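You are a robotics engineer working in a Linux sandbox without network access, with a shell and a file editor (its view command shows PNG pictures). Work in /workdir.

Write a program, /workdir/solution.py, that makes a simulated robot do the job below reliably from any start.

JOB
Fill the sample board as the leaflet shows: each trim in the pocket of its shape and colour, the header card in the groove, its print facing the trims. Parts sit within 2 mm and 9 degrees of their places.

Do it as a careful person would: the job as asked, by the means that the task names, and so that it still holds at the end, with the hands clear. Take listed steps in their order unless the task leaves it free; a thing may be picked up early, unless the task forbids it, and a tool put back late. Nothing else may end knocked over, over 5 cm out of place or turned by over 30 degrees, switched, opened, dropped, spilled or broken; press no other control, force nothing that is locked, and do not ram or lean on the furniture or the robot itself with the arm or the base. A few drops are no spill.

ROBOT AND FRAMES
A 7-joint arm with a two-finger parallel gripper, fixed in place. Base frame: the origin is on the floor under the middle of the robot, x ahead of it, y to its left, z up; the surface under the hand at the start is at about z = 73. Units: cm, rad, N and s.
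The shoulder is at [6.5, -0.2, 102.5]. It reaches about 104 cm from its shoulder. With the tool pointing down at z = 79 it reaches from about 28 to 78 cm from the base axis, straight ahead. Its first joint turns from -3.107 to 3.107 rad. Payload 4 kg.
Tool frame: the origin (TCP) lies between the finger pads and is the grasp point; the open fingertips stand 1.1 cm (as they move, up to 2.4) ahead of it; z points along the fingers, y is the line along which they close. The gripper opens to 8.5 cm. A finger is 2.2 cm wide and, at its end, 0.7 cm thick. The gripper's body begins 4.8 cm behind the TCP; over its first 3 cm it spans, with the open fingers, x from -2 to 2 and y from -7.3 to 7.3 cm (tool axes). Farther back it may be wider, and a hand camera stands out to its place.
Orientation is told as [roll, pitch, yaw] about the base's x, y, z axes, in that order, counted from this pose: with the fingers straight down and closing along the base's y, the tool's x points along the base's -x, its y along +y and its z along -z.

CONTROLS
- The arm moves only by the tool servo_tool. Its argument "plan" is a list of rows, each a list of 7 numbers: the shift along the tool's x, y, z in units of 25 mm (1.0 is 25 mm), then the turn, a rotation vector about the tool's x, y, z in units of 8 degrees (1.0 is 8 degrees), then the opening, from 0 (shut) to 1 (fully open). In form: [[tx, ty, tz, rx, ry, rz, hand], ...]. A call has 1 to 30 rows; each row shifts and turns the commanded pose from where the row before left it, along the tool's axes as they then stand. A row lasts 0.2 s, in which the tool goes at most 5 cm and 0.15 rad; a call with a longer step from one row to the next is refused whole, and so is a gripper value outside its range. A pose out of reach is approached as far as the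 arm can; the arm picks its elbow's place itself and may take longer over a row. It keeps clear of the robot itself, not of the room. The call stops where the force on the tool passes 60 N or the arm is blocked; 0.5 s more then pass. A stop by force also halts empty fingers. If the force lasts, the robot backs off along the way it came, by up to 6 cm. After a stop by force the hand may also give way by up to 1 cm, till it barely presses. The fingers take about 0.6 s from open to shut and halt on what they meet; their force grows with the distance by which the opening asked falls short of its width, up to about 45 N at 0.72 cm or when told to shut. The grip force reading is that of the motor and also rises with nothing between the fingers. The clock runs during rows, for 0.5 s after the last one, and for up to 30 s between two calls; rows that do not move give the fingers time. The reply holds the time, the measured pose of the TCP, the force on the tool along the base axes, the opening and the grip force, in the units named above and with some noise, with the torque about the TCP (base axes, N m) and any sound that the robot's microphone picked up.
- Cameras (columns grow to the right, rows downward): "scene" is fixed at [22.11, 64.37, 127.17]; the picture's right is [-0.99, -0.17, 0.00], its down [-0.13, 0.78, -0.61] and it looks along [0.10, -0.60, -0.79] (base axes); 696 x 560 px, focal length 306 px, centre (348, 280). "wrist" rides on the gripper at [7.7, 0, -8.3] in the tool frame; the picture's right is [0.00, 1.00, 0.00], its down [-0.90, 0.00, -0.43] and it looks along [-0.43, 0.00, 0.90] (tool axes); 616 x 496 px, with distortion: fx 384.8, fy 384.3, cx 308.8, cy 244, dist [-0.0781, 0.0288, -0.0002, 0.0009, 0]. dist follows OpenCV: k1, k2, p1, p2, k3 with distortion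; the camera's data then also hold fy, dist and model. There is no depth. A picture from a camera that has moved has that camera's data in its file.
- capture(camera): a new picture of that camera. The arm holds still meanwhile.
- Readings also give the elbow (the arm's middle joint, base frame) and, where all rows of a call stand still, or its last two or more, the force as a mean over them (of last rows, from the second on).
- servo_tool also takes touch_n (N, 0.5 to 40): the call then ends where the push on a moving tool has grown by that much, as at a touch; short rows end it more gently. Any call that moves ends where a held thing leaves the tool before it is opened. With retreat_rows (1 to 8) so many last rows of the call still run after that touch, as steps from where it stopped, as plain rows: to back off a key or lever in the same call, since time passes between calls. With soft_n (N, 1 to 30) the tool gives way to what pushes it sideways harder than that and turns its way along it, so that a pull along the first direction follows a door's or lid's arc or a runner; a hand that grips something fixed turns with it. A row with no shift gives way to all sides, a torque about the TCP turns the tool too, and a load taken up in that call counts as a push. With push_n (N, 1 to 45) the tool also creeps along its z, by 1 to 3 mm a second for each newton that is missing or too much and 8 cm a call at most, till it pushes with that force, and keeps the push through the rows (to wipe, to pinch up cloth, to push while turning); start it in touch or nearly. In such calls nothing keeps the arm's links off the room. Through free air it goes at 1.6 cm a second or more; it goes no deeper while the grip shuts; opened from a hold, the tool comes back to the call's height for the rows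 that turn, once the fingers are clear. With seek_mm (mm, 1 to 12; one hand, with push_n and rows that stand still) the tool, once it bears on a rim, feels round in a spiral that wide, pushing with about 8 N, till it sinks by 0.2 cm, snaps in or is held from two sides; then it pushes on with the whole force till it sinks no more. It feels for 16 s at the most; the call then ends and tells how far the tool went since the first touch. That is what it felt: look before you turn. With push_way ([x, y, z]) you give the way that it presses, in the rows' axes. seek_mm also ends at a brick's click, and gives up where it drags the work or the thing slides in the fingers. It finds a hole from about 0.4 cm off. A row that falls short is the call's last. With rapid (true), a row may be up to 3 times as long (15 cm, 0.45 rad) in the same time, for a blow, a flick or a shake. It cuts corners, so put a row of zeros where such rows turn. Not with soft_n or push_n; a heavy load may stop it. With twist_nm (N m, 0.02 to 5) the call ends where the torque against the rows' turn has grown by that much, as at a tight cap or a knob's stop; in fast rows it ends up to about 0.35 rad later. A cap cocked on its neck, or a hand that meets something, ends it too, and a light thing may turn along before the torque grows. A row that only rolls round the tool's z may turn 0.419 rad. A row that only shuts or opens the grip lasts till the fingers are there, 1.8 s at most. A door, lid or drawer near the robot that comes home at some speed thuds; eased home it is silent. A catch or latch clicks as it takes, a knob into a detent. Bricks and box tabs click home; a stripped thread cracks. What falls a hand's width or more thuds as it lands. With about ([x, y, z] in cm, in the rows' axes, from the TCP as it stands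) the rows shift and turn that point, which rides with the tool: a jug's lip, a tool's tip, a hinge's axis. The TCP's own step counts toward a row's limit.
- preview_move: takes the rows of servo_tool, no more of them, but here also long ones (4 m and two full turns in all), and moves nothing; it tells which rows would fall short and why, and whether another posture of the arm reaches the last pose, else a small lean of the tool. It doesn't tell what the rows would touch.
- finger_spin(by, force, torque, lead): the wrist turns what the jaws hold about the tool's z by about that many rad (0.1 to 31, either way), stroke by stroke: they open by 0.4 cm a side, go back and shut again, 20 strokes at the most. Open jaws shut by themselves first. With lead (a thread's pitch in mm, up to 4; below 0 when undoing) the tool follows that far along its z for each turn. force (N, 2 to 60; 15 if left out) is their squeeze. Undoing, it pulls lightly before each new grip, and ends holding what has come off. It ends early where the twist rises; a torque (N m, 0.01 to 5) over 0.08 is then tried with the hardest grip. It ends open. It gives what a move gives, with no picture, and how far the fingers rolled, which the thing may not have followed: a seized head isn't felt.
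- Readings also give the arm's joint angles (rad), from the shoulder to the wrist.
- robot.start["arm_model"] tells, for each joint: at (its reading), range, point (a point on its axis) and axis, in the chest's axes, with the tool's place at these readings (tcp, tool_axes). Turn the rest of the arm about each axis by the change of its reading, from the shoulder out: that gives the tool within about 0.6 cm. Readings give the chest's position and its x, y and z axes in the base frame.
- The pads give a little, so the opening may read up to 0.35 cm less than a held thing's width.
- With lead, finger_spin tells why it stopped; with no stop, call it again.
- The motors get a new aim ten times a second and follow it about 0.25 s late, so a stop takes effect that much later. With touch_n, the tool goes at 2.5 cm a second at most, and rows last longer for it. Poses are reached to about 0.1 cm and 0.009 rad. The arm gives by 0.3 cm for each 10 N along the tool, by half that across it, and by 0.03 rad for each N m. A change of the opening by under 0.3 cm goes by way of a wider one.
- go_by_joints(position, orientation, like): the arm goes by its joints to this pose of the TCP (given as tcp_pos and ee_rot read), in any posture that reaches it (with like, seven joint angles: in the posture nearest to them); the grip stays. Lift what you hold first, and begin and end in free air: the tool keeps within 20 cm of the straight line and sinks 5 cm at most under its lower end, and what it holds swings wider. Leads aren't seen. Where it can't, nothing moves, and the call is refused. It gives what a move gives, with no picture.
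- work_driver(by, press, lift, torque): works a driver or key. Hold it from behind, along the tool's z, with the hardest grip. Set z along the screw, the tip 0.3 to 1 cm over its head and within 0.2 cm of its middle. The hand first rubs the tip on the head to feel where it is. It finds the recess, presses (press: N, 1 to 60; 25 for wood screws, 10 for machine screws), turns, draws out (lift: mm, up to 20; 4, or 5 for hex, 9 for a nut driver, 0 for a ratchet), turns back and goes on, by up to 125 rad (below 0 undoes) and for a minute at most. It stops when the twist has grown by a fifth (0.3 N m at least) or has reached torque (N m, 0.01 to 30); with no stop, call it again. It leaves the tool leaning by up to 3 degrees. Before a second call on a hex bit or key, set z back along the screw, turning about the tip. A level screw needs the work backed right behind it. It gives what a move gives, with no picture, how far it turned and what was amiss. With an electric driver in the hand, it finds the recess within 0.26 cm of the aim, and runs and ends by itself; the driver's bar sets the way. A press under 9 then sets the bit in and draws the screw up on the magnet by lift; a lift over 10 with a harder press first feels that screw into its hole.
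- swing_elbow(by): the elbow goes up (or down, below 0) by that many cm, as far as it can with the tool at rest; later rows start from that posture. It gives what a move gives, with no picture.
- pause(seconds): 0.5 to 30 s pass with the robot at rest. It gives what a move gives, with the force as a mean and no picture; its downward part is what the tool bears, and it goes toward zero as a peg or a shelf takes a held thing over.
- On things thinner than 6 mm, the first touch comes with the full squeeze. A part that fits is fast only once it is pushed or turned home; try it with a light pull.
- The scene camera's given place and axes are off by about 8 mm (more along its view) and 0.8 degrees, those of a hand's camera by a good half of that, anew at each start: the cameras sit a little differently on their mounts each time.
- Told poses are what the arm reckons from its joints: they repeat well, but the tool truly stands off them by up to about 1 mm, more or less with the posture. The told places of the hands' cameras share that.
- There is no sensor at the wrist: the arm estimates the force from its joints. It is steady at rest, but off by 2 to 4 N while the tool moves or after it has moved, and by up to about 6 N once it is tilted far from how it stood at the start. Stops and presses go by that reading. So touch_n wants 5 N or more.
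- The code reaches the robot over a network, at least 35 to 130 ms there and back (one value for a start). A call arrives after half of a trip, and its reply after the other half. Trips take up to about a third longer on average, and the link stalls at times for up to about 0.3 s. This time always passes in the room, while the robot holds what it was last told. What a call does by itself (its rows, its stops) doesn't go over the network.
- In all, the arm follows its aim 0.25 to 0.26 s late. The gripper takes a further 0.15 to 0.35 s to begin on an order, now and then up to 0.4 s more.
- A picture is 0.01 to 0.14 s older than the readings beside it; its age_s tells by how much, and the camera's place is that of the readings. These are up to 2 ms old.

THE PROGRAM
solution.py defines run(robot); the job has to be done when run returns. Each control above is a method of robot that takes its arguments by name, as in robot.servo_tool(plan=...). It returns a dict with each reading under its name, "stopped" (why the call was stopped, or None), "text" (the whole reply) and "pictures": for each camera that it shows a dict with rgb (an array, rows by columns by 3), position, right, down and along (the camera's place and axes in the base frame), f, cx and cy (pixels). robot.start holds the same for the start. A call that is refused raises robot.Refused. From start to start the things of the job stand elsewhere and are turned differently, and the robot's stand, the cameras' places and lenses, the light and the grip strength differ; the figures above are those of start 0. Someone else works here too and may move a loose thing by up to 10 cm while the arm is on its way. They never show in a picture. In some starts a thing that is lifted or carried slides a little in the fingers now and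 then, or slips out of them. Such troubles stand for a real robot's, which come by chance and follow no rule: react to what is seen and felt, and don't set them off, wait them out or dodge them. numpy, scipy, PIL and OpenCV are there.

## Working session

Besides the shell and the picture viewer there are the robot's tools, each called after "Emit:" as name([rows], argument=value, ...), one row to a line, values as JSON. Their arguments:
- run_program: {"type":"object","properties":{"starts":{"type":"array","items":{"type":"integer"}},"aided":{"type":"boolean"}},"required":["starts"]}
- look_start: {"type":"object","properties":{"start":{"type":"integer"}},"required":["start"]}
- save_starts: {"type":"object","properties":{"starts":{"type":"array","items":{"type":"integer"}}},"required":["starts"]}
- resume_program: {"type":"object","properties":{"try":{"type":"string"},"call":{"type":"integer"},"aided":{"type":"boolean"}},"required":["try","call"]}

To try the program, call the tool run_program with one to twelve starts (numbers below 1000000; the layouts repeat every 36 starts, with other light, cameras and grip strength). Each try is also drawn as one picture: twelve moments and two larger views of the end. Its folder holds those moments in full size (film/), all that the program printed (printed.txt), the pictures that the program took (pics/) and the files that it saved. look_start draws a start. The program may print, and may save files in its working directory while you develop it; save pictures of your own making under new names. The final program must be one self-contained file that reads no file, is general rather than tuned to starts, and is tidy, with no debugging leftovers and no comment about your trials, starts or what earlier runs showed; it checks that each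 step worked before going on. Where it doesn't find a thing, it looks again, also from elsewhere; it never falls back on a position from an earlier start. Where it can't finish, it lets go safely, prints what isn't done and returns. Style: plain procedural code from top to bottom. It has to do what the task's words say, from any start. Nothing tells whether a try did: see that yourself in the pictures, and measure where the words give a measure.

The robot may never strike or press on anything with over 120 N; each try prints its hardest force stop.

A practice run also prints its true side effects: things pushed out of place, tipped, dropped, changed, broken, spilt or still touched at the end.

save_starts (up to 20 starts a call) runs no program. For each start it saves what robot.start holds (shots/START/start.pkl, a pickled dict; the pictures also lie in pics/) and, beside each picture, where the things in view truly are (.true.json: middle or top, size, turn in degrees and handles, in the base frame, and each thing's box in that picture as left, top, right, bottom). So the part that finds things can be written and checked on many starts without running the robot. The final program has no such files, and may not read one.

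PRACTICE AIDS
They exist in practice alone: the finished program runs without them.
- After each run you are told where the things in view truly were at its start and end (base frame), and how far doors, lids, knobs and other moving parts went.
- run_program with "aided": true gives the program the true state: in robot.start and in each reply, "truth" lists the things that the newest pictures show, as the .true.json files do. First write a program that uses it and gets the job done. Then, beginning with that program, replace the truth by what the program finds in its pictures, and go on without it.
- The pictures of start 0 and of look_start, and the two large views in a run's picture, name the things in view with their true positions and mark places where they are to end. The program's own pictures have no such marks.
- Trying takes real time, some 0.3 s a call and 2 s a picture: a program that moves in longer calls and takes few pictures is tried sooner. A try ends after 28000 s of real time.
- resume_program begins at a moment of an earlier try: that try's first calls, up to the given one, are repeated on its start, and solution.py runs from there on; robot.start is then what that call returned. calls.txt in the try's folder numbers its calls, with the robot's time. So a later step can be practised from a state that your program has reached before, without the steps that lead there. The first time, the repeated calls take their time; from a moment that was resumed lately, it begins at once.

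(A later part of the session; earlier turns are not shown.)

View /workdir/v/a.png

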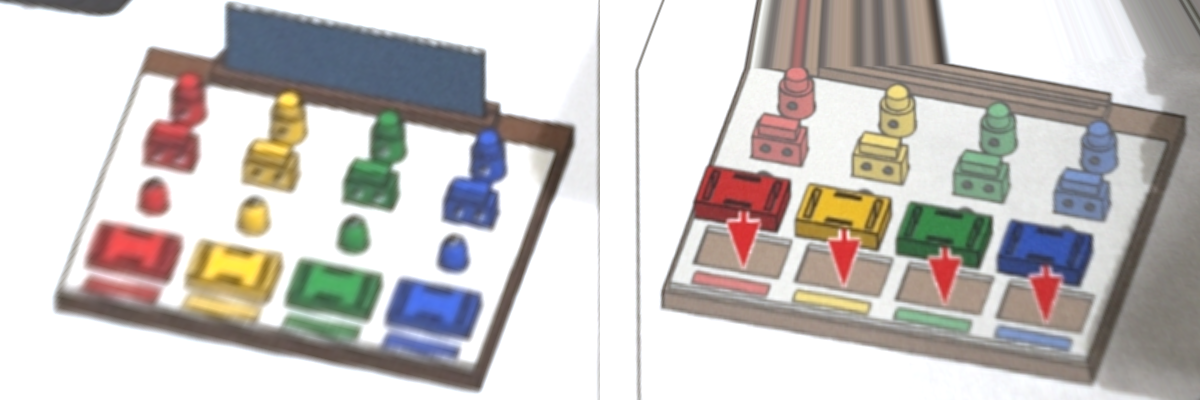

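```bash
cd /workdir && ls . parts dev && wc -l parts/* && cat parts/00_head.py parts/10_camera.py
```

```text
.:
dev
parts
pics
runs
shots
solution.py
start0
v

dev:
ba.py
ba2.py
ba3.py
base.py
boards.pkl
build.sh
cal3.pkl
cal3b.pkl
digest.py
drops.py
ds10.pkl
ds9.pkl
ed.py
exp1.py
final.py
ld.py
mk_ds.py
mont.py
moved.py
resume.py
show.sh
sol.py
survey_test.py
sv13.pkl
sv14.pkl
sv17.pkl
sv22.pkl
sv7.pkl
sv9.pkl
t10.py
t11.py
t12.py
t13.py
t14.py
t15.py
t16.py
t17.py
t18.py
t19.py
t20.py
t21.py
t22.py
t5.py
t6.py
t7.py
t8.py
t9.py
t_1.py
t_2.py
t_3.py
t_4.py
t_all.py
t_ba.py
t_c.py
t_d.py
t_edge.py
t_f.py
t_fix.py
t_fix2.py
t_lay.py
t_mount.py
t_p.py
t_plan.py
t_shape.py
t_spot.py
t_tri.py
tail.py

parts:
00_head.py
10_camera.py
20_board.py
30_trims.py
40_room.py
50_arm.py
60_plan.py
70_survey.py
80_act.py
85_card.py
90_run.py
  109 parts/00_head.py
   93 parts/10_camera.py
  149 parts/20_board.py
  203 parts/30_trims.py
  175 parts/40_room.py
  136 parts/50_arm.py
  273 parts/60_plan.py
  134 parts/70_survey.py
  204 parts/80_act.py
  156 parts/85_card.py
   45 parts/90_run.py
 1677 total
"""Fill the sample board in the leaflet's order: drum locks, twin locks, bell ends, buckles, card.

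Lengths are in cm and angles in rad. A pose is a 4 x 4 matrix. The board's frame lies in the
middle of its face, x along the rows and y toward the groove. A part's frame lies in the middle
of its foot, z toward its top.
"""
from functools import lru_cache
from itertools import product
from types import SimpleNamespace

import cv2
import numpy as np
from scipy.optimize import least_squares, linear_sum_assignment
from scipy.spatial.transform import Rotation

DEG = np.pi / 180
UP = np.array([0.0, 0.0, 1.0])
COMPASS = np.array([[np.cos(a), np.sin(a)] for a in np.arange(24) * np.pi / 12])

# The robot.
TOOL_DOWN = np.diag([-1.0, 1.0, -1.0])
CAMERA_MOUNT = np.array([[0, -0.90269, -0.43029, 7.7], [1, 0, 0, 0],
                         [0, -0.43029, 0.90269, -8.3], [0, 0, 0, 1]])
FULL_OPENING = 8.53
ROUGH_TABLE_Z = 73.0

# The board: each kind's row, and the length and width of its pockets.
COLOURS = ("red", "yellow", "green", "blue")
KINDS = ("drum lock", "twin lock", "bell end", "buckle")
ROUND = ("drum lock", "bell end")
COLUMN_X = (-8.1, -2.7, 2.7, 8.1)
POCKETS = {"drum lock": (5.0, 1.9, 1.9), "twin lock": (1.5, 2.7, 1.4),
           "bell end": (-2.0, 1.6, 1.6), "buckle": (-6.0, 4.5, 2.8)}
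STRIPE = (-8.4, 4.0, 0.8)
FACE = (-0.9, 22.4, 16.4)
FACE_HEIGHT = 1.8
POCKET_DEPTH = 0.4
GROOVE_Y = 8.4
GROOVE_DEPTH = 1.0
GROOVE_END_HEIGHT = 0.8
TRAY_FLOOR = 0.4
HOLDER_FLOOR = 0.8

# The parts.
SIZES = {"drum lock": (1.8, 1.8, 2.8), "twin lock": (2.6, 1.3, 2.6), "bell end": (1.5, 1.5, 2.0),
         "buckle": (4.4, 2.7, 1.2), "card": (14.0, 0.3, 5.5)}


# ---------------------------------------------------------------- geometry

def turn(vector):
    return cv2.Rodrigues(np.asarray(vector, float))[0]


def turn_vector(rotation):
    return Rotation.from_matrix(rotation).as_rotvec()


def pose_of(position=(0, 0, 0), rotation=np.eye(3)):
    pose = np.eye(4)
    pose[:3, :3] = rotation
    pose[:3, 3] = position
    return pose


def level_pose(position, yaw):
    return pose_of(position, turn(UP * yaw))


def inverse(pose):
    return pose_of(-pose[:3, :3].T @ pose[:3, 3], pose[:3, :3].T)


def shifted(pose, by):
    return pose_of(pose[:3, 3] + by, pose[:3, :3])


def nudged(pose, by):
    """A pose shifted along and turned about its own axes."""
    return pose @ pose_of(by[:3], turn(by[3:6]))


def carry(pose, points):
    return np.asarray(points, float) @ pose[:3, :3].T + pose[:3, 3]


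def heading(vector):
    return np.arctan2(vector[1], vector[0])


def wrap(angle, period=2 * np.pi):
    return (angle + period / 2) % period - period / 2


def unit(vectors):
    return vectors / np.maximum(np.linalg.norm(vectors, axis=-1, keepdims=True), 1e-9)


def apart(a, b):
    """Distance and angle between two poses."""
    return (np.linalg.norm(a[:3, 3] - b[:3, 3]),
            np.linalg.norm(turn_vector(a[:3, :3].T @ b[:3, :3])))


def grid(xs, ys, z=0.0):
    x, y = np.meshgrid(xs, ys)
    return np.stack([x, y, np.full(x.shape, float(z))], -1)


# ---------------------------------------------------------------- cameras

def told_pose(picture):
    axes = np.array([picture["right"], picture["down"], picture["along"]], float).T
    return pose_of(picture["position"], Rotation.from_matrix(axes).as_matrix())


def make_view(picture, pose):
    """A picture with its camera's lens and pose, and a mask for what is hidden in it."""
    rgb = np.asarray(picture["rgb"]).astype(np.float32)
    return SimpleNamespace(
        rgb=balanced(rgb), pose=pose, hidden=np.zeros(rgb.shape[:2], np.uint8),
        focal=np.array([picture["f"], picture.get("fy", picture["f"])], float),
        centre=np.array([picture["cx"], picture["cy"]], float) - 0.5,
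        dist=np.array(picture.get("dist", np.zeros(5)), float))


def balanced(rgb):
    """The picture without its colour cast, judged from its pale parts."""
    pixels = rgb[::4, ::4].reshape(-1, 3)
    high, low = pixels.max(1), pixels.min(1)
    pale = pixels[(high > 50) & (high < 250) & (low > 0.62 * high)]
    if len(pale) < 200:
        return rgb
    return rgb / np.median(pale / pale.mean(1, keepdims=True), axis=0)


def project(view, points):
    local = (points - view.pose[:3, 3]) @ view.pose[:3, :3]
    depth = np.maximum(local[..., 2], 0.1)
    x, y = local[..., 0] / depth, local[..., 1] / depth
    k1, k2, p1, p2, k3 = view.dist
    r2 = np.minimum(x * x + y * y, 2.0)
    gain = 1 + r2 * (k1 + r2 * (k2 + r2 * k3)) + 2 * np.clip(p1 * y + p2 * x, -0.1, 0.1)
    return np.stack([x * gain + p2 * r2, y * gain + p1 * r2], -1) * view.focal + view.centre


def rays(view, pixels):
    flat = ((np.asarray(pixels, float) - view.centre) / view.focal).reshape(-1, 1, 2)
    flat = cv2.undistortPoints(flat, np.eye(3), view.dist).reshape(-1, 2)
    return np.c_[flat, np.ones(len(flat))] @ view.pose[:3, :3].T


def at_height(view, pixels, z):
    ways = rays(view, pixels)
    lengths = (z - view.pose[2, 3]) / np.minimum(ways[:, 2], -1e-3)
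    return view.pose[:3, 3] + ways * lengths[:, None]


def in_sight(view, pixels, border=3):
    rows, columns = view.hidden.shape
    u, v = pixels[..., 0], pixels[..., 1]
    inside = (u >= border) & (u < columns - 1 - border) & (v >= border) & (v < rows - 1 - border)
    u, v = np.where(inside, u + 0.5, 0).astype(int), np.where(inside, v + 0.5, 0).astype(int)
    return inside & (view.hidden[v, u] == 0)


def sample(image, pixels):
    pixels = np.clip(pixels, -10, 4000).astype(np.float32)
    return cv2.remap(image, pixels[..., 0], pixels[..., 1], cv2.INTER_LINEAR,
                     borderMode=cv2.BORDER_REPLICATE)


def profiles(view, pixels, normals, reach):
    """Colours along each normal, every half pixel."""
    steps = np.arange(-reach - 2.5, reach + 2.6, 0.5)
    return steps, sample(view.rgb, pixels[:, None] + steps[None, :, None] * normals[:, None])


def steepest_rise(steps, values, allowed=True):
    """Where each profile rises most, to a fraction of a pixel, and the index of that place."""
    slope = np.zeros_like(values)
    slope[:, 1:-1] = values[:, 2:] - values[:, :-2]
    peak = 5 + (slope * allowed)[:, 5:-5].argmax(1)
    near = peak[:, None] + np.arange(-3, 4)
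    weights = np.take_along_axis(slope, near, 1)
    weights = np.maximum(weights - 0.3 * weights[:, 3:4], 1e-6)
    return (steps[near] * weights).sum(1) / weights.sum(1), peak


def mask_of(view, shapes):
    """The pixels that convex shapes cover, with a small border."""
    mask = np.zeros_like(view.hidden)
    for corners in shapes:
        outline = cv2.convexHull(np.clip(project(view, corners), -3000, 3000).astype(np.float32))
        cv2.fillConvexPoly(mask, np.round(outline * 16).astype(np.int32), 1, shift=4)
    return cv2.dilate(mask, np.ones((5, 5)))


def hiding(view, shapes):
    return SimpleNamespace(**{**vars(view), "hidden": view.hidden | mask_of(view, shapes)})
```

```bash
cd /workdir && cat parts/30_trims.py
```

```text
# ---------------------------------------------------------------- seeing the trims

def lathe(*profile):
    angles = np.arange(28) * np.pi / 14
    return np.array([[r * np.cos(a), r * np.sin(a), z] for r, z in profile for a in angles])


def block(length, width, low, high, bevel=0.0):
    corners = [[sx * (length / 2 - cut[0]), sy * (width / 2 - cut[1]), z]
               for cut in (1 - np.eye(3)) * bevel for sx in (-1, 1) for sy in (-1, 1)
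               for z in (low + cut[2], high - cut[2])]
    return np.unique(corners, axis=0)


# Each shape as convex pieces.
SHAPES = {
    "drum lock": [lathe((0.84, 0), (0.9, 0.06), (0.9, 1.92), (0.82, 2.0)),
                  lathe((0.62, 1.9), (0.62, 2.72), (0.54, 2.8))],
    "twin lock": [block(2.6, 1.3, 0, 1.93, 0.15), block(1.96, 0.81, 1.7, 2.6, 0.1)],
    "bell end": [lathe((0.75, 0), (0.75, 1.0), (0.68, 1.5), (0.54, 1.8), (0.42, 2.0))],
    "buckle": [block(4.4, 2.7, 0, 1.2)],
    "card": [block(14.0, 0.3, 0, 5.5)]}
CARD_PRINT = block(14.0, 0.0, 1.0, 5.5) - [0, 0.15, 0]
BELL_HOLE = lathe((0.25, 2.0))

# Each colour's hue and its tolerance in degrees, and its least saturation.
HUES = {"red": (0, 12, 0.36), "yellow": (48, 11, 0.42), "green": (130, 25, 0.2),
        "blue": (228, 12, 0.36), "header": (215, 12, 0.3)}

# The ways a trim can rest: the turn from upright, and the yaw after which its outline repeats.
ROUND_RESTS = (((0, 0, 0), 1), ((90, 0, 0), 360), ((180, 0, 0), 1))
RESTS = {"drum lock": ROUND_RESTS, "bell end": ROUND_RESTS,
         "twin lock": (((0, 0, 0), 180), ((90, 0, 0), 360), ((0, 90, 0), 360), ((180, 0, 0), 180)),
         "buckle": (((0, 0, 0), 180), ((90, 0, 0), 180), ((0, 90, 0), 180))}
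ATTITUDES = {kind: np.array([turn(UP * yaw * DEG) @ turn(np.array(tilt) * DEG)
                             for tilt, period in RESTS[kind] for yaw in range(0, period, 4)])
             for kind in KINDS}
ANY_WAY = (0.5, 0.5, 0.5, 0.3, 0.3, 0.3)


def sliding(kind, pose):
    """The slack for fitting a trim that keeps its height and tilt."""
    return 0.5, 0.5, 0, 0, 0, 0 if kind in ROUND and abs(pose[2, 2]) > 0.99 else 0.1


def middle_of(kind, pose):
    return carry(pose, UP * SIZES[kind][2] / 2)


def has_colour(rgb, colour, strength=1.0):
    hsv = cv2.cvtColor(np.ascontiguousarray(rgb, np.float32), cv2.COLOR_RGB2HSV)
    hue, tolerance, saturation = HUES[colour]
    needed = strength * np.maximum(saturation * np.minimum(hsv[..., 2], 125), 13)
    return (hsv[..., 1] * hsv[..., 2] > needed) & (abs(wrap(hsv[..., 0] - hue, 360)) < tolerance / strength)


def colour_edges(view, pixels, normals, colour, reach):
    """Where a colour ends along each normal, and whether it clearly does."""
    steps, colours = profiles(view, pixels, normals, reach)
    own = has_colour(colours, colour)
    tint = cv2.cvtColor(np.float32([[[HUES[colour][0], 0.8, 1]]]), cv2.COLOR_HSV2RGB)[0]
    ground = unit((colours * (~own * (steps > -1))[..., None]).sum(1) + 10)
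    contrast = tint - ground * (ground * tint).sum(1, keepdims=True)
    offsets, peak = steepest_rise(steps, -(colours * contrast[:, None]).sum(2),
                                  np.roll(own, 3, 1) & ~np.roll(own, -5, 1))
    index = np.arange(len(pixels))
    return pixels + normals * offsets[:, None], own[index, peak - 3] & ~own[index, peak + 5]


def colour_patches(view, colour, ignored):
    """Outlines of the patches of a colour that are wholly in sight."""
    mask = has_colour(cv2.GaussianBlur(view.rgb, (0, 0), 0.7), colour) & (ignored == 0)
    mask = cv2.morphologyEx(mask.astype(np.uint8), cv2.MORPH_CLOSE, np.ones((3, 3)))
    mask = cv2.morphologyEx(mask, cv2.MORPH_OPEN, np.ones((3, 3)))
    patches = []
    for outline in cv2.findContours(mask, cv2.RETR_EXTERNAL, cv2.CHAIN_APPROX_NONE)[0]:
        pixels = outline[:, 0].astype(float)
        if cv2.contourArea(outline) > 60 and in_sight(view, pixels).all():
            normals = unit(np.roll(pixels, 3, 0) - np.roll(pixels, -3, 0))[:, ::-1] * [1, -1]
            pixels, good = colour_edges(view, pixels, normals, colour, 3)
            if good.mean() > 0.45:
                patches.append(pixels[good])
    return patches


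def match_patch(view, outline, floor_z):
    """For each kind: how far each resting attitude's outline misses a patch, and where it lies."""
    extent = (outline @ COMPASS.T).max(0)
    spot = at_height(view, [COMPASS.T @ extent / 12], floor_z + 1.0)[0]
    pixel = project(view, spot)
    slope = (project(view, spot + 0.1 * np.eye(3)[:2]) - pixel) * 10
    ray = spot - view.pose[:3, 3]
    matches = {}
    for kind in KINDS:
        corners = (np.vstack(SHAPES[kind]) - UP * SIZES[kind][2] / 2) @ ATTITUDES[kind].swapaxes(1, 2)
        middles = spot + np.outer(-corners[..., 2].min(1) - 1.0, ray / ray[2])
        misses = extent - (project(view, corners + middles[:, None]) @ COMPASS.T).max(1)
        shifts = misses @ COMPASS / 12
        misses -= shifts @ COMPASS.T
        misses -= np.clip(misses.mean(1, keepdims=True), -0.6, 0.6)
        middles[:, :2] += shifts @ np.linalg.inv(slope)
        scale = 0.35 + 0.01 * max(SIZES[kind][0], 2.0) * np.linalg.norm(slope, 2)
        matches[kind] = np.sqrt((misses ** 2).mean(1)) / scale, middles
    return matches


def silhouette(view, pose, pieces, spacing):
    """Points of a shape on its outline in a view, their pixels and the outward normals."""
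    flats = [project(view, carry(pose, piece)).astype(np.float32) for piece in pieces]
    hulls = [cv2.convexHull(flat, returnPoints=False)[:, 0] for flat in flats]
    found = []
    for index, (piece, flat, hull) in enumerate(zip(pieces, flats, hulls)):
        sides = np.roll(flat[hull], -1, 0) - flat[hull]
        ends = np.r_[0, np.cumsum(np.linalg.norm(sides, axis=1))]
        stations = np.arange(spacing / 2, ends[-1], spacing)
        side = np.searchsorted(ends, stations) - 1
        share = ((stations - ends[side]) / np.diff(ends)[side])[:, None]
        points = piece[hull[side]] * (1 - share) + piece[np.roll(hull, -1)[side]] * share
        rows = np.c_[points, project(view, carry(pose, points)), unit(sides[side, ::-1] * [1, -1])]
        for other in set(range(len(pieces))) - {index}:
            polygon = flats[other][hulls[other]]
            rows = rows[[cv2.pointPolygonTest(polygon, tuple(row[3:5]), True) <= 0 for row in rows]]
        found.append(rows)
    return np.split(np.vstack(found), [3, 5], axis=1)


def grazing(view, pixels, normals):
    """Which outline points lie at the foot of a wall seen so steeply that it mirrors the ground."""
    outward = np.c_[normals, ((view.centre - pixels) / view.focal * normals).sum(1)]
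    rise = unit(outward) @ view.pose[2, :3]
    return (-0.45 < rise) & (rise < -0.05)


def outline_edges(view, pose, pieces, colour, reach):
    """The sharp edges along a shape's outline (shape points, pixels, normals), and for each point
    of it that is in sight whether the colour only fades out there, as it does on gloss."""
    points, pixels, normals = silhouette(view, pose, pieces, 2.0)
    shown = in_sight(view, pixels) & in_sight(view, pixels + 4 * normals)
    shown &= ~grazing(view, pixels, normals)
    if not shown.any():
        return (points[shown], pixels[shown], normals[shown]), shown[shown]
    found, good = colour_edges(view, pixels, normals, colour, reach)
    chroma = np.ptp(profiles(view, found, normals, 3)[1], axis=2)
    good &= chroma[:, 8] - chroma[:, 14] > 0.5 * (chroma[:, :4] - chroma[:, -4:]).mean(1)
    good &= shown & in_sight(view, found)
    own = has_colour(profiles(view, pixels - 4 * normals, normals, 5)[1], colour)
    fading = own[:, :20].any(1) & ~own[:, -1] & ~good
    return (points[good], found[good], normals[good]), fading[shown]


def hole_edges(view, pose, colour, reach):
    """The same for the dark hole in a bell end's top, which stays sharp in any light."""
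    points, pixels, normals = silhouette(view, pose, [BELL_HOLE], 0.8)
    shown = in_sight(view, pixels) & (unit(view.pose[:3, 3] - pose[:3, 3]) @ pose[:3, 2] > 0.55)
    if not shown.any():
        return (points[shown], pixels[shown], normals[shown]), shown[shown]
    steps, colours = profiles(view, pixels, normals, reach)
    shade, chroma = colours.max(2), np.ptp(colours, axis=2)
    rim = np.roll(chroma * has_colour(colours, colour, 0.3), -4, 1) > 1.5 * np.roll(chroma, 5, 1)
    offsets, peak = steepest_rise(steps, shade, rim)
    index = np.arange(len(points))
    good = shown & rim[index, peak] & (shade[index, peak - 4] < 0.7 * shade[index, peak + 4])
    found = pixels + normals * offsets[:, None]
    return (points[good], found[good], normals[good]), ~shown[shown]


def fit_trim(views, part, pose, slack, lowest=0.0, axes=np.eye(3), reaches=(6, 3, 2)):
    """A part's pose refined on its edges above a level of its own, and the share that then agrees.

    slack tells how far it may be off: along the axes, then about them. Gloss washes the colour
    out toward the outline, so an edge may be found somewhat inside it.
    """
    pieces = [np.maximum(piece, (-np.inf, -np.inf, lowest))
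              for piece in ([CARD_PRINT] if part.kind == "card" else SHAPES[part.kind])]
    start, change = pose, np.zeros(7)

    def moved(x):
        x = x[:6] * slack
        return pose_of(start[:3, 3] + axes @ x[:3], turn(axes @ x[3:]) @ start[:3, :3])

    def insets(x):
        return np.concatenate([edge_misses(view, moved(x), edges) for view, edges, _ in found])

    def misses(x):
        return insets(x) - 0.5 - np.tanh(0.3 * x[6])

    for reach in reaches:
        found = [(view, *outline_edges(view, pose, pieces, part.colour, reach + 0.5)) for view in views]
        if part.kind == "bell end":
            found += [(view, *hole_edges(view, pose, part.colour, reach + 0.5)) for view in views]
        if len(insets(change)) < 8:
            return start, 0.0
        for spread in (reach, reach / 2, reach / 2.5):
            now = misses(change)
            slopes = np.array([misses(change + 0.01 * way) - now for way in np.eye(7)]) * 100
            weighted = slopes / (1 + (now / spread) ** 2)
            change = change - np.linalg.solve(weighted @ slopes.T + np.eye(7), weighted @ now + change)
            change[6] = np.clip(change[6], -5, 5)
        pose = moved(change)
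    fading = np.concatenate([fading for *_, fading in found])
    return pose, ((abs(insets(change) - 0.7) < 1.6).sum() + 0.5 * fading.sum()) / max(len(fading), 16)
```

```bash
cd /workdir && cat parts/60_plan.py parts/70_survey.py
```

```text
# ---------------------------------------------------------------- keeping clear and planning

# The things round the board as boxes: middle, size, and how far to stay off.
TRAY_BOXES = [((0, 0, 0), (12.6, 25.0, 2 * TRAY_FLOOR), 0.1)] + [
    box for side in (-1, 1) for box in (((6.0 * side, 0, 0), (0.9, 25.3, 2.2), 0.1),
                                        ((0, 12.2 * side, 0), (12.9, 0.9, 2.2), 0.1))]
BOXES = {"left tray": TRAY_BOXES, "right tray": TRAY_BOXES,
         "label box": [((0, 0, 0), (12.4, 11.0, 14.0), 0.5), ((0, -5.5, 0), (10.5, 3.0, 14.0), 0.5),
                       ((0, -4.0, 0), (6.4, 9.6, 15.0), 0.8)],
         "shirts": [((0, 0, 0), (19.0, 23.0, 8.4), 0.5)],
         "leaflet": [((0, 8.0, 10.0), (42.0, 16.0, 40.0), 0.6)],
         "holder": [((0, 0, 0), (15.4, 4.4, 1.6), 0.3), ((0, 0, 0), (15.4, 2.0, 3.6), 0.3)]}
BOARD_BOXES = [((0, 0, -0.9), (23.0, 19.0, 1.8), 0.1), ((0, GROOVE_Y, 0), (15.2, 1.8, 1.2), 0.1),
               ((0, 0, -10 - FACE_HEIGHT), (400, 400, 20), 0.1)]
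UNSEEN_BOXES = [((side * 75, 50, 0), (60, 60, 50), 0.5) for side in (-1, 1)]

# How high above a trim's underside the fingertips may take it, the best first.
RISES = {"drum lock": (0.7, 1.3), "twin lock": (0.7, 1.3), "bell end": (0.65, 0.9),
         "buckle": (0.62, 0.85)}
RISES_LYING = (0.25, 0.55)
PITCHES = np.r_[-40:20:10, 20:61:5] * DEG
PICK_PLAY = 1.3
RELEASE_PLAY = 0.7


def obstacles(job, without=None):
    """Everything that the hand has to keep off, as boxes whose upright edges may be rounded."""
    rows = [(job.board, *box, 0.0) for box in BOARD_BOXES + UNSEEN_BOXES]
    for name, pose in job.fixtures.items():
        lean = pose_of(rotation=LEAFLET_LEAN) if name == "leaflet" else np.eye(4)
        rows += [(pose @ lean, *box, 0.0) for box in BOXES[name]]
    for part in job.parts:
        if part is not without and part.pose is not None:
            size = SIZES[part.kind]
            margin = 0.5 if part.kind == "card" else 0.08 if part.seated else 0.25
            rows.append((part.pose, UP * size[2] / 2, size, margin, size[0] / 2 * (part.kind in ROUND)))
    poses, middles, sizes, margins, radii = zip(*rows)
    return SimpleNamespace(
        frames=np.array([inverse(pose @ pose_of(middle)) for pose, middle in zip(poses, middles)]),
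        halves=np.array(sizes) / 2, margins=np.array(margins), radii=np.array(radii))


@lru_cache(maxsize=64)
def hand_points(opening):
    """Points on the fingers, cameras and wrist in the tool frame, each with the room it needs."""
    sections = finger_sections(opening)[::-1]
    fingers = []
    for z in sections[-1, 0] - np.r_[0:2:0.5, 2:10:1.0]:
        width, *sides = (np.interp(z, sections[:, 0], column) for column in sections.T[1:])
        fingers += product(np.linspace(-width, width, 5), np.outer((-1, 1), sides).ravel(), [z])
    wrist = [(*way * 4.9, z) for way in COMPASS[::2] for z in np.arange(-8.3, -36, -2.3)]
    ticks = np.linspace(-2.2, 2.2, 4)
    camera = carry(CAMERA_MOUNT, list(product(ticks, ticks, (0, -1.5, -3))))
    module = list(product((5.0, 8.0), 2.1 * ticks, (-15.0, -17.0, -19.5)))
    points = np.vstack([fingers, wrist, camera, module])
    return np.c_[points, np.clip(-0.12 * (points[:, 2] + 1), 0, 0.5)]


def part_points(kind, pose):
    """Points on the box round a part, in the form that hand_points has."""
    length, width, height = SIZES[kind]
    points = carry(pose, list(product(np.linspace(-length / 2, length / 2, int(length) + 2),
                                      (-width / 2, 0, width / 2), (0, height))))
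    return np.c_[points, np.zeros(len(points))]


def gaps(solids, pose, points):
    """The room left between each obstacle and the points at a pose."""
    frames = solids.frames @ pose
    beyond = abs(frames[:, :3, :3] @ points[:, :3].T + frames[:, :3, 3:]) - solids.halves[..., None]
    (x, y, z), radii = beyond.swapaxes(0, 1), solids.radii[:, None]

    def join(a, b):
        return np.sqrt(np.maximum(a, 0) ** 2 + np.maximum(b, 0) ** 2) + np.minimum(np.maximum(a, b), 0)

    return (join(join(x + radii, y + radii) - radii, z) - points[:, 3]).min(1) - solids.margins


def awkwardness(job, solids, pose, points, lift=6.0):
    """A cost for the hand at a pose: small with room to spare, and over 10 where it is too tight."""
    joint = last_joint(job.arm, pose)
    if joint is None or last_joint(job.arm, shifted(pose, lift * UP)) is None:
        return np.inf
    room = gaps(solids, pose, points)
    if (room < -0.7 * solids.margins).any():
        return np.inf
    crowding = 2 * (np.maximum(1 - room / 0.8, 0) ** 2).sum()
    return 0.04 * joint ** 2 + crowding + (10 - 30 * room.min()) * (room.min() < 0)


def out_of_sight(job, solids, kind, pose, tool):
    """Whether something hides a trim's middle from the camera of a hand at that pose."""
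    return in_the_way(solids, middle_of(kind, pose)[None], (tool @ job.mount)[:3, 3]).any()


def closing_ways(kind, pose):
    """The yaws of the hand at which the fingers close squarely on a trim, with its width there."""
    if kind not in ROUND:
        return [(heading(pose[:, axis]) + side * np.pi / 2, SIZES[kind][axis])
                for axis in (0, 1) for side in (-1, 1) if abs(pose[2, axis]) < 0.6]
    if abs(pose[2, 2]) > 0.99:
        return [(heading(way), SIZES[kind][0]) for way in COMPASS]
    return [(heading(side * pose[:, 2]), SIZES[kind][0]) for side in (-1, 1)]


def grips_on(kind, pose, purpose):
    """Ways to take a trim, each with the tilt after which it rests again.

    A trim that is only to go elsewhere may be taken askew: the closing pads turn it square.
    """
    corners = carry(pose, np.vstack(SHAPES[kind]))
    body = carry(pose, UP * min(0.4 * SIZES[kind][2], 1.0))
    standing = abs(pose[2, 2]) > 0.7
    rises = RISES[kind] if standing else RISES_LYING
    skews = (0, -15, 15, -30, 30) if purpose == "elsewhere" and not (standing and kind in ROUND) else (0,)
    for (yaw, width), pitch, rise in product(closing_ways(kind, pose), PITCHES, rises):
        ahead, axis, _ = turn(UP * yaw).T
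        lean = np.arctan2(pose[:3, 2] @ ahead, pose[2, 2])
        quarters = round(lean / (np.pi / 2))
        tilt = (quarters - (purpose == "upright") * np.sign(quarters)) * np.pi / 2 - lean
        if not -46 * DEG < pitch + tilt < 61 * DEG:
            continue
        tool = hand_pose(body, yaw, pitch)
        tip = body + tool[:3, 0] * 1.1 * np.clip(pitch / (45 * DEG), -1, 1)
        tip[2] = corners[:, 2].min() + rise + 1.1 * abs(np.sin(pitch))
        if abs(tilt) > 45 * DEG:
            next_up = turn(-tilt * axis) @ UP
            needed = (corners @ next_up).min() + 0.3 + 1.1 * abs(np.sin(pitch + tilt))
            tip += ahead * (needed - tip @ next_up) / (ahead @ next_up)
        tool[:3, 3] = tip - tool[:3, 2] * tip_reach(width)
        cost = 2 * abs(pitch) + 2 * max(-pitch, 0) + (pitch + tilt) ** 2 + 1.5 * rises.index(rise)
        for skew in np.array(skews) * DEG:
            opening = (width + 2.2 * abs(np.sin(skew))) / np.cos(skew) + PICK_PLAY
            yield SimpleNamespace(cost=cost + 10 * abs(skew), width=width, opening=round(opening, 2),
                                  pick=level_pose(body, skew) @ shifted(tool, -body),
                                  hold=inverse(pose) @ tool, tilt=turn(tilt * axis))


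def free_spots(job, solids, near):
    """Spots on the trays and in front of the board where a trim can be put down, nearest first."""
    spots = [carry(pose, (0, y, TRAY_FLOOR)) for name, pose in job.fixtures.items() if "tray" in name
             for y in np.arange(-8, 8.1, 2)]
    spots.sort(key=lambda spot: np.linalg.norm(spot - near))
    spots += [carry(job.board, (x, -14, -FACE_HEIGHT)) for x in np.arange(-9, 9.1, 3)]
    probe = np.array([(*way * radius, 0.5, 0) for way in COMPASS for radius in (0.5, 2.0, 3.5)])
    return [spot for spot in spots if gaps(solids, pose_of(spot), probe).min() > 0]


def pocket_goals(job, part, pose, grip):
    """The trim's poses in its pocket, each with a cost for the turn that leads there."""
    place = place_of(job, part)
    for way in COMPASS[::1 if part.kind in ROUND else 12]:
        goal = place @ level_pose((0, 0, 0), heading(way))
        if part.kind in ROUND:
            goal = goal @ level_pose((0, 0, 0), -heading(grip.hold[:, 1]))
        yield 0.05 * apart(pose, goal)[1], goal


def spot_goals(part, pose, tilt, spots):
    """The trim's poses when it is put down on the free spots."""
    for (rank, spot), way in product(enumerate(spots), COMPASS[::2]):
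        goal = pose_of(rotation=turn(UP * heading(way)) @ tilt @ pose[:3, :3])
        lowest = carry(goal, np.vstack(SHAPES[part.kind]))[:, 2].min()
        yield 0.1 * rank, shifted(goal, spot - np.r_[middle_of(part.kind, goal)[:2], lowest])


def moves_for(job, part, pose, purpose):
    """Moves that bring a trim to its "pocket", put it down more "upright" or just "elsewhere"."""
    solids = obstacles(job, without=part)
    spots = [] if purpose == "pocket" else free_spots(job, solids, pose[:3, 3])
    grips = list(grips_on(part.kind, pose, purpose))
    for grip in grips:
        grip.cost += awkwardness(job, solids, grip.pick, hand_points(grip.opening))
        grip.cost += 4 * (grip.cost < np.inf and out_of_sight(job, solids, part.kind, pose, grip.pick))
    moves, useful = [], 0
    for grip in sorted((grip for grip in grips if grip.cost < np.inf), key=lambda grip: grip.cost):
        goals = (pocket_goals(job, part, pose, grip) if purpose == "pocket"
                 else spot_goals(part, pose, grip.tilt, spots))
        points = hand_points(grip.width + RELEASE_PLAY)
        found = [SimpleNamespace(pick=grip.pick, put=goal @ grip.hold, goal=goal, final=purpose == "pocket",
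                                 width=grip.width, opening=grip.opening,
                                 cost=grip.cost + cost + awkwardness(job, solids, goal @ grip.hold, points))
                 for cost, goal in goals]
        moves += [move for move in found if move.cost < np.inf]
        useful += any(move.cost - grip.cost < 10 for move in found)
        if useful >= (20 if purpose == "pocket" else 3):
            break
    return sorted(moves, key=lambda move: move.cost)


def plan_move(job, part):
    """The next move for a trim: straight on toward its pocket if it can, else by way of a free spot.

    After a grip has missed, these two take turns.
    """
    def onward(pose):
        return moves_for(job, part, pose, "pocket" if pose[2, 2] > 0.99 else "upright")[:1]

    moves = onward(part.pose)
    if not moves or moves[0].cost > 12 or part.misses % 2:
        for detour in moves_for(job, part, part.pose, "elsewhere")[:60:3]:
            if any(move.cost < 12 for move in onward(detour.goal)):
                detour.cost += -4 if part.misses % 2 else 4
                moves.append(detour)
                break
    return min(moves, key=lambda move: move.cost, default=None)


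def plan_drag(job, part):
    """Where the shut fingertips can bear on a trim, and the shift that brings it into the open."""
    solids, points = obstacles(job, without=part), hand_points(0.0)
    corners = corners_of(part)
    body = np.c_[corners + 0.3 * UP, np.zeros(len(corners))]

    def room(shift):
        spaces = np.array([gaps(solids, pose_of(shift * t), body) for t in np.linspace(0.2, 1, 5)])
        return 10 * min(spaces.min(), 0) - np.exp(-spaces[-1] / 1.5).sum()

    shift = max((np.r_[way * length, 0] for way in COMPASS for length in (1.5, 2.5, 4.0)), key=room)
    top = np.r_[middle_of(part.kind, part.pose)[:2], corners[:, 2].max()]
    drags = []
    for way, pitch in product(COMPASS, PITCHES[abs(PITCHES) < 31 * DEG]):
        tool = hand_pose(top, heading(way), pitch) @ pose_of((1.1 * np.sign(pitch), 0, -tip_reach(0)))
        cost = sum(awkwardness(job, solids, pose, points) for pose in (tool, shifted(tool, shift)))
        if cost < np.inf:
            drags.append(SimpleNamespace(cost=cost + 6 * abs(pitch), tool=tool, shift=shift))
    return min(drags, key=lambda drag: drag.cost, default=None)


def route(job, goal, points, solids):
    """Up above any trim, across on the lowest line that is clear of everything, and down."""
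    start = job.aim
    spin = yaw_change(job, start, goal)
    for z in job.table_z + np.arange(3.6, 35):
        first, last = (shifted(pose, UP * max(z - carry(pose, points[:, :3])[:, 2].min(), 0))
                       for pose in (start, goal))
        if all(gaps(solids, pose, points).min() > 0.8 for pose in [first] + line(first, last, 1.0, spin)):
            break
    return line(start, first, 3.0) + [first] + line(first, last, spin=spin) + [last] + line(last, goal, 2.5)


def travel(job, goal, held=None):
    """Go to a pose, if need be by way of the middle of the board. True if the hand got there."""
    points = hand_points(max(job.opening, job.reply["opening"]))
    if held is not None:
        points = np.vstack([points, part_points(held.kind, held.in_hand)])
    solids = obstacles(job, without=held)
    if send(job, route(job, goal, points, solids) + [goal]):
        return True
    if held is not None and not holding(job, held):
        return False
    middle = job.board[:3, 3]
    hub = hand_pose(middle + 16 * UP, heading(job.arm.shoulder - middle))
    return (send(job, route(job, hub, points, solids))
            and send(job, route(job, goal, points, solids) + [goal]))


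def view_of(job, target, distance, yaw=None, pitch=25 * DEG):
    """Look at a target from the free viewpoint nearest to the wanted one."""
    yaw = heading(job.arm.shoulder - target) if yaw is None else yaw
    job.opening = FULL_OPENING
    solids, points = obstacles(job), hand_points(FULL_OPENING)
    changes = sorted(product(range(-180, 180, 15), range(-30, 31, 5), (0, 4, 8, 14)),
                     key=lambda change: abs(change[0]) + 6 * abs(change[1]) + 12 * change[2])
    for spin, lean, farther in changes:
        pose = hand_pose((0, 0, 0), yaw + spin * DEG, pitch + lean * DEG)
        pose = shifted(pose, target - carry(pose @ CAMERA_MOUNT, UP * (distance + farther)))
        if last_joint(job.arm, pose) is not None and gaps(solids, pose, points).min() > 3:
            travel(job, pose)
            break
    return look(job)


# ---------------------------------------------------------------- looking round

SURVEY = ((0, -12), (-24, -12), (-24, 3), (-24, 18), (0, 17), (22, 18), (22, 3), (22, -12))
OUTSKIRTS = ((0, 0), (42, -14), (42, 22), (10, 20), (-10, 20), (-42, 18), (-42, -12))


def assume_board(job, board):
    """Take a pose for the board, and keep clear of where things may stand round it."""
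    job.board, job.table_z = board, board[2, 3] - FACE_HEIGHT
    job.fixtures = {name: board @ pose_of((*side, -FACE_HEIGHT)) for name, (_, side, _) in FIXTURES.items()}


def find_board(job):
    """Find the board from high above, where the scene camera shows it or else along the table."""
    face_z, scene = ROUGH_TABLE_Z + FACE_HEIGHT, job.robot.start["pictures"]["scene"]
    assume_board(job, spot_board(make_view(scene, told_pose(scene)), face_z)[1])
    sweep = [np.r_[job.arm.shoulder[:2] + 48 * COMPASS[index], face_z] for index in (4, 2, 0, -2, -4)]
    for spot in [job.board[:3, 3]] + sweep:
        view = view_of(job, spot, 41)
        score, board = spot_board(view, face_z, spot[:2], (40, 40))
        dbg("find", score, board[:3, 3])  #DBG
        if score > 0.45 and fit_rims(view, board) is not None:
            assume_board(job, board)
            return True
    return False


def measure_board(job):
    """Calibrate the hand's camera on the board and feel the height of its face.

    Gives the views, or none if they don't agree with each other.
    """
    middle, side = job.board[:3, 3], 1 if job.reply["joint angles"][6] > 0 else -1
    yaw, near = heading(job.arm.shoulder - middle), round(heading(job.board[:, 0]) / DEG)
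    views, sights = [], []
    for spin, pitch, distance in ((130, 0, 25), (60, 5, 23), (0, 20, 25), (-60, 0, 23), (-130, 5, 23)):
        view = view_of(job, middle, distance, yaw + side * spin * DEG, pitch * DEG)
        guess = spot_board(view, middle[2], middle[:2], (26, 26), range(near - 8, near + 9, 4))[1]
        camera = camera_over_board(view, guess)
        views.append(view)
        if camera is not None:
            sights.append((view.tool, camera))
    if len(sights) < 4:
        return []
    mount, board, miss = calibrate(sights, job.board)
    dbg("calib", mount[:3, 3], board[:3, 3], len(sights), miss)  #DBG
    if miss > 0.3:
        return []
    assume_board(job, board)
    job.opening = 0.0
    travel(job, hand_pose(carry(board, (0, -0.25, tip_reach(0) + 1.5)), lean_and_yaw(job.aim)[1]))
    set_opening(job, 0.0)
    rise = job.tool[2, 3] - tip_reach(0) - board[2, 3] if feel_down(job, 2.9) else 0.0
    glide(job, shifted(job.aim, 6 * UP))
    job.mount, board, miss = calibrate(sights, shifted(board, rise * UP))
    dbg("face", rise, job.reply["contact_force"], miss)  #DBG
    assume_board(job, board)
    for view in views:
        view.pose = view.tool @ job.mount
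    return views


def survey(job):
    """Find and measure the board, then what stands and lies round it. True if that worked."""
    near = measure_board(job) if find_board(job) else []
    if not near:
        return False
    wide = [view_of(job, carry(job.board, (*spot, -FACE_HEIGHT)), 33) for spot in SURVEY]
    job.columns = column_colours(near, job.board)
    for name, (shape, _, mix) in FIXTURES.items():
        job.fixtures[name] = fit_fixture(wide, job.fixtures[name], shape, mix)[0]
    card, contrast = fit_fixture(near + wide, job.board @ pose_of((0, 15, -1)), CARD_PRINT, PRINT_MIX)
    dbg("card", card[:3, 3], contrast, {n: (inverse(job.board) @ p)[:2, 3] for n, p in job.fixtures.items()})  #DBG
    job.parts[-1].pose = card if contrast > 0.3 else job.fixtures["holder"] @ pose_of(HOLDER_FLOOR * UP)
    job.fixtures["holder"] = shifted(job.parts[-1].pose, -HOLDER_FLOOR * UP)
    spot_trims(job, near + wide)
    return True


def regain_board(job):
    """Find the board afresh from higher up, with the grip as it is."""
    glide(job, shifted(job.aim, 12 * UP), 2.5)
    view = look(job)
    follow_board(job, view, spot_board(view, job.board[2, 3], job.board[:2, 3], (30, 30))[1])


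def how_it_lies(job, views, part, guess):
    """A trim's pose near a guess, level or askew on something, or None if the views don't show it."""
    starts = [guess] + [best_rest(group, part.kind)[1] for group in sightings(job, views, part.colour)
                        if np.linalg.norm(group.spot - guess[:3, 3]) < 6]
    fits = []
    for start in starts:
        level = abs(wrap(np.arccos(np.clip(start[2, 2], -1, 1)), np.pi / 2)) < 0.01
        pose, share = fit_part(job, views, part, start, sliding(part.kind, start), reaches=(16, 8, 4, 2))
        fits.append((share + 0.08 * level, pose))
        for start in (start, pose):
            pose, share = fit_part(job, views, part, start, ANY_WAY, reaches=(12, 8, 5, 3, 2))
            fits.append((share, pose))
    share, pose = max(fits, key=lambda fit: fit[0])
    dbg("inspect", np.array([fit[0] for fit in fits]), pose[2, :3], err(part, pose))  #DBG
    return pose if share > 0.55 else None


def inspect(job, part, guess):
    """Look at a trim from three sides to tell where it is."""
    middle = middle_of(part.kind, guess)
    yaw = heading(job.arm.shoulder - middle)
    views = [view_of(job, middle, 20, yaw + spin * DEG, pitch * DEG)
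             for spin, pitch in ((55, 0), (0, 45), (-55, 0))]
    part.pose, part.seated = guess, False
    if floor_under(job, middle) == job.board[2, 3]:
        follow_board(job, views[1])
    part.pose = None
    if not check_seat(job, views, part):
        part.pose = how_it_lies(job, views, part, guess)
        spot_trims(job, views)


def search_for(job, part):
    """Look for a trim under the hand, then all over the table. True if it turns up."""
    spots = [carry(job.board, (*spot, -FACE_HEIGHT)) for spot in SURVEY + OUTSKIRTS]
    last = np.r_[job.tool[:2, 3], job.table_z]
    for spot in [last] + sorted(spots, key=lambda spot: np.linalg.norm(spot - last)):
        view = view_of(job, spot, 30)
        spot_trims(job, [view])
        guesses = [part.pose] if part.pose is not None else [
            best_rest(group, part.kind)[1] for group in sightings(job, [view], part.colour)]
        for guess in guesses[:2]:
            inspect(job, part, guess)
            if part.pose is not None:
                return True
    return False
```

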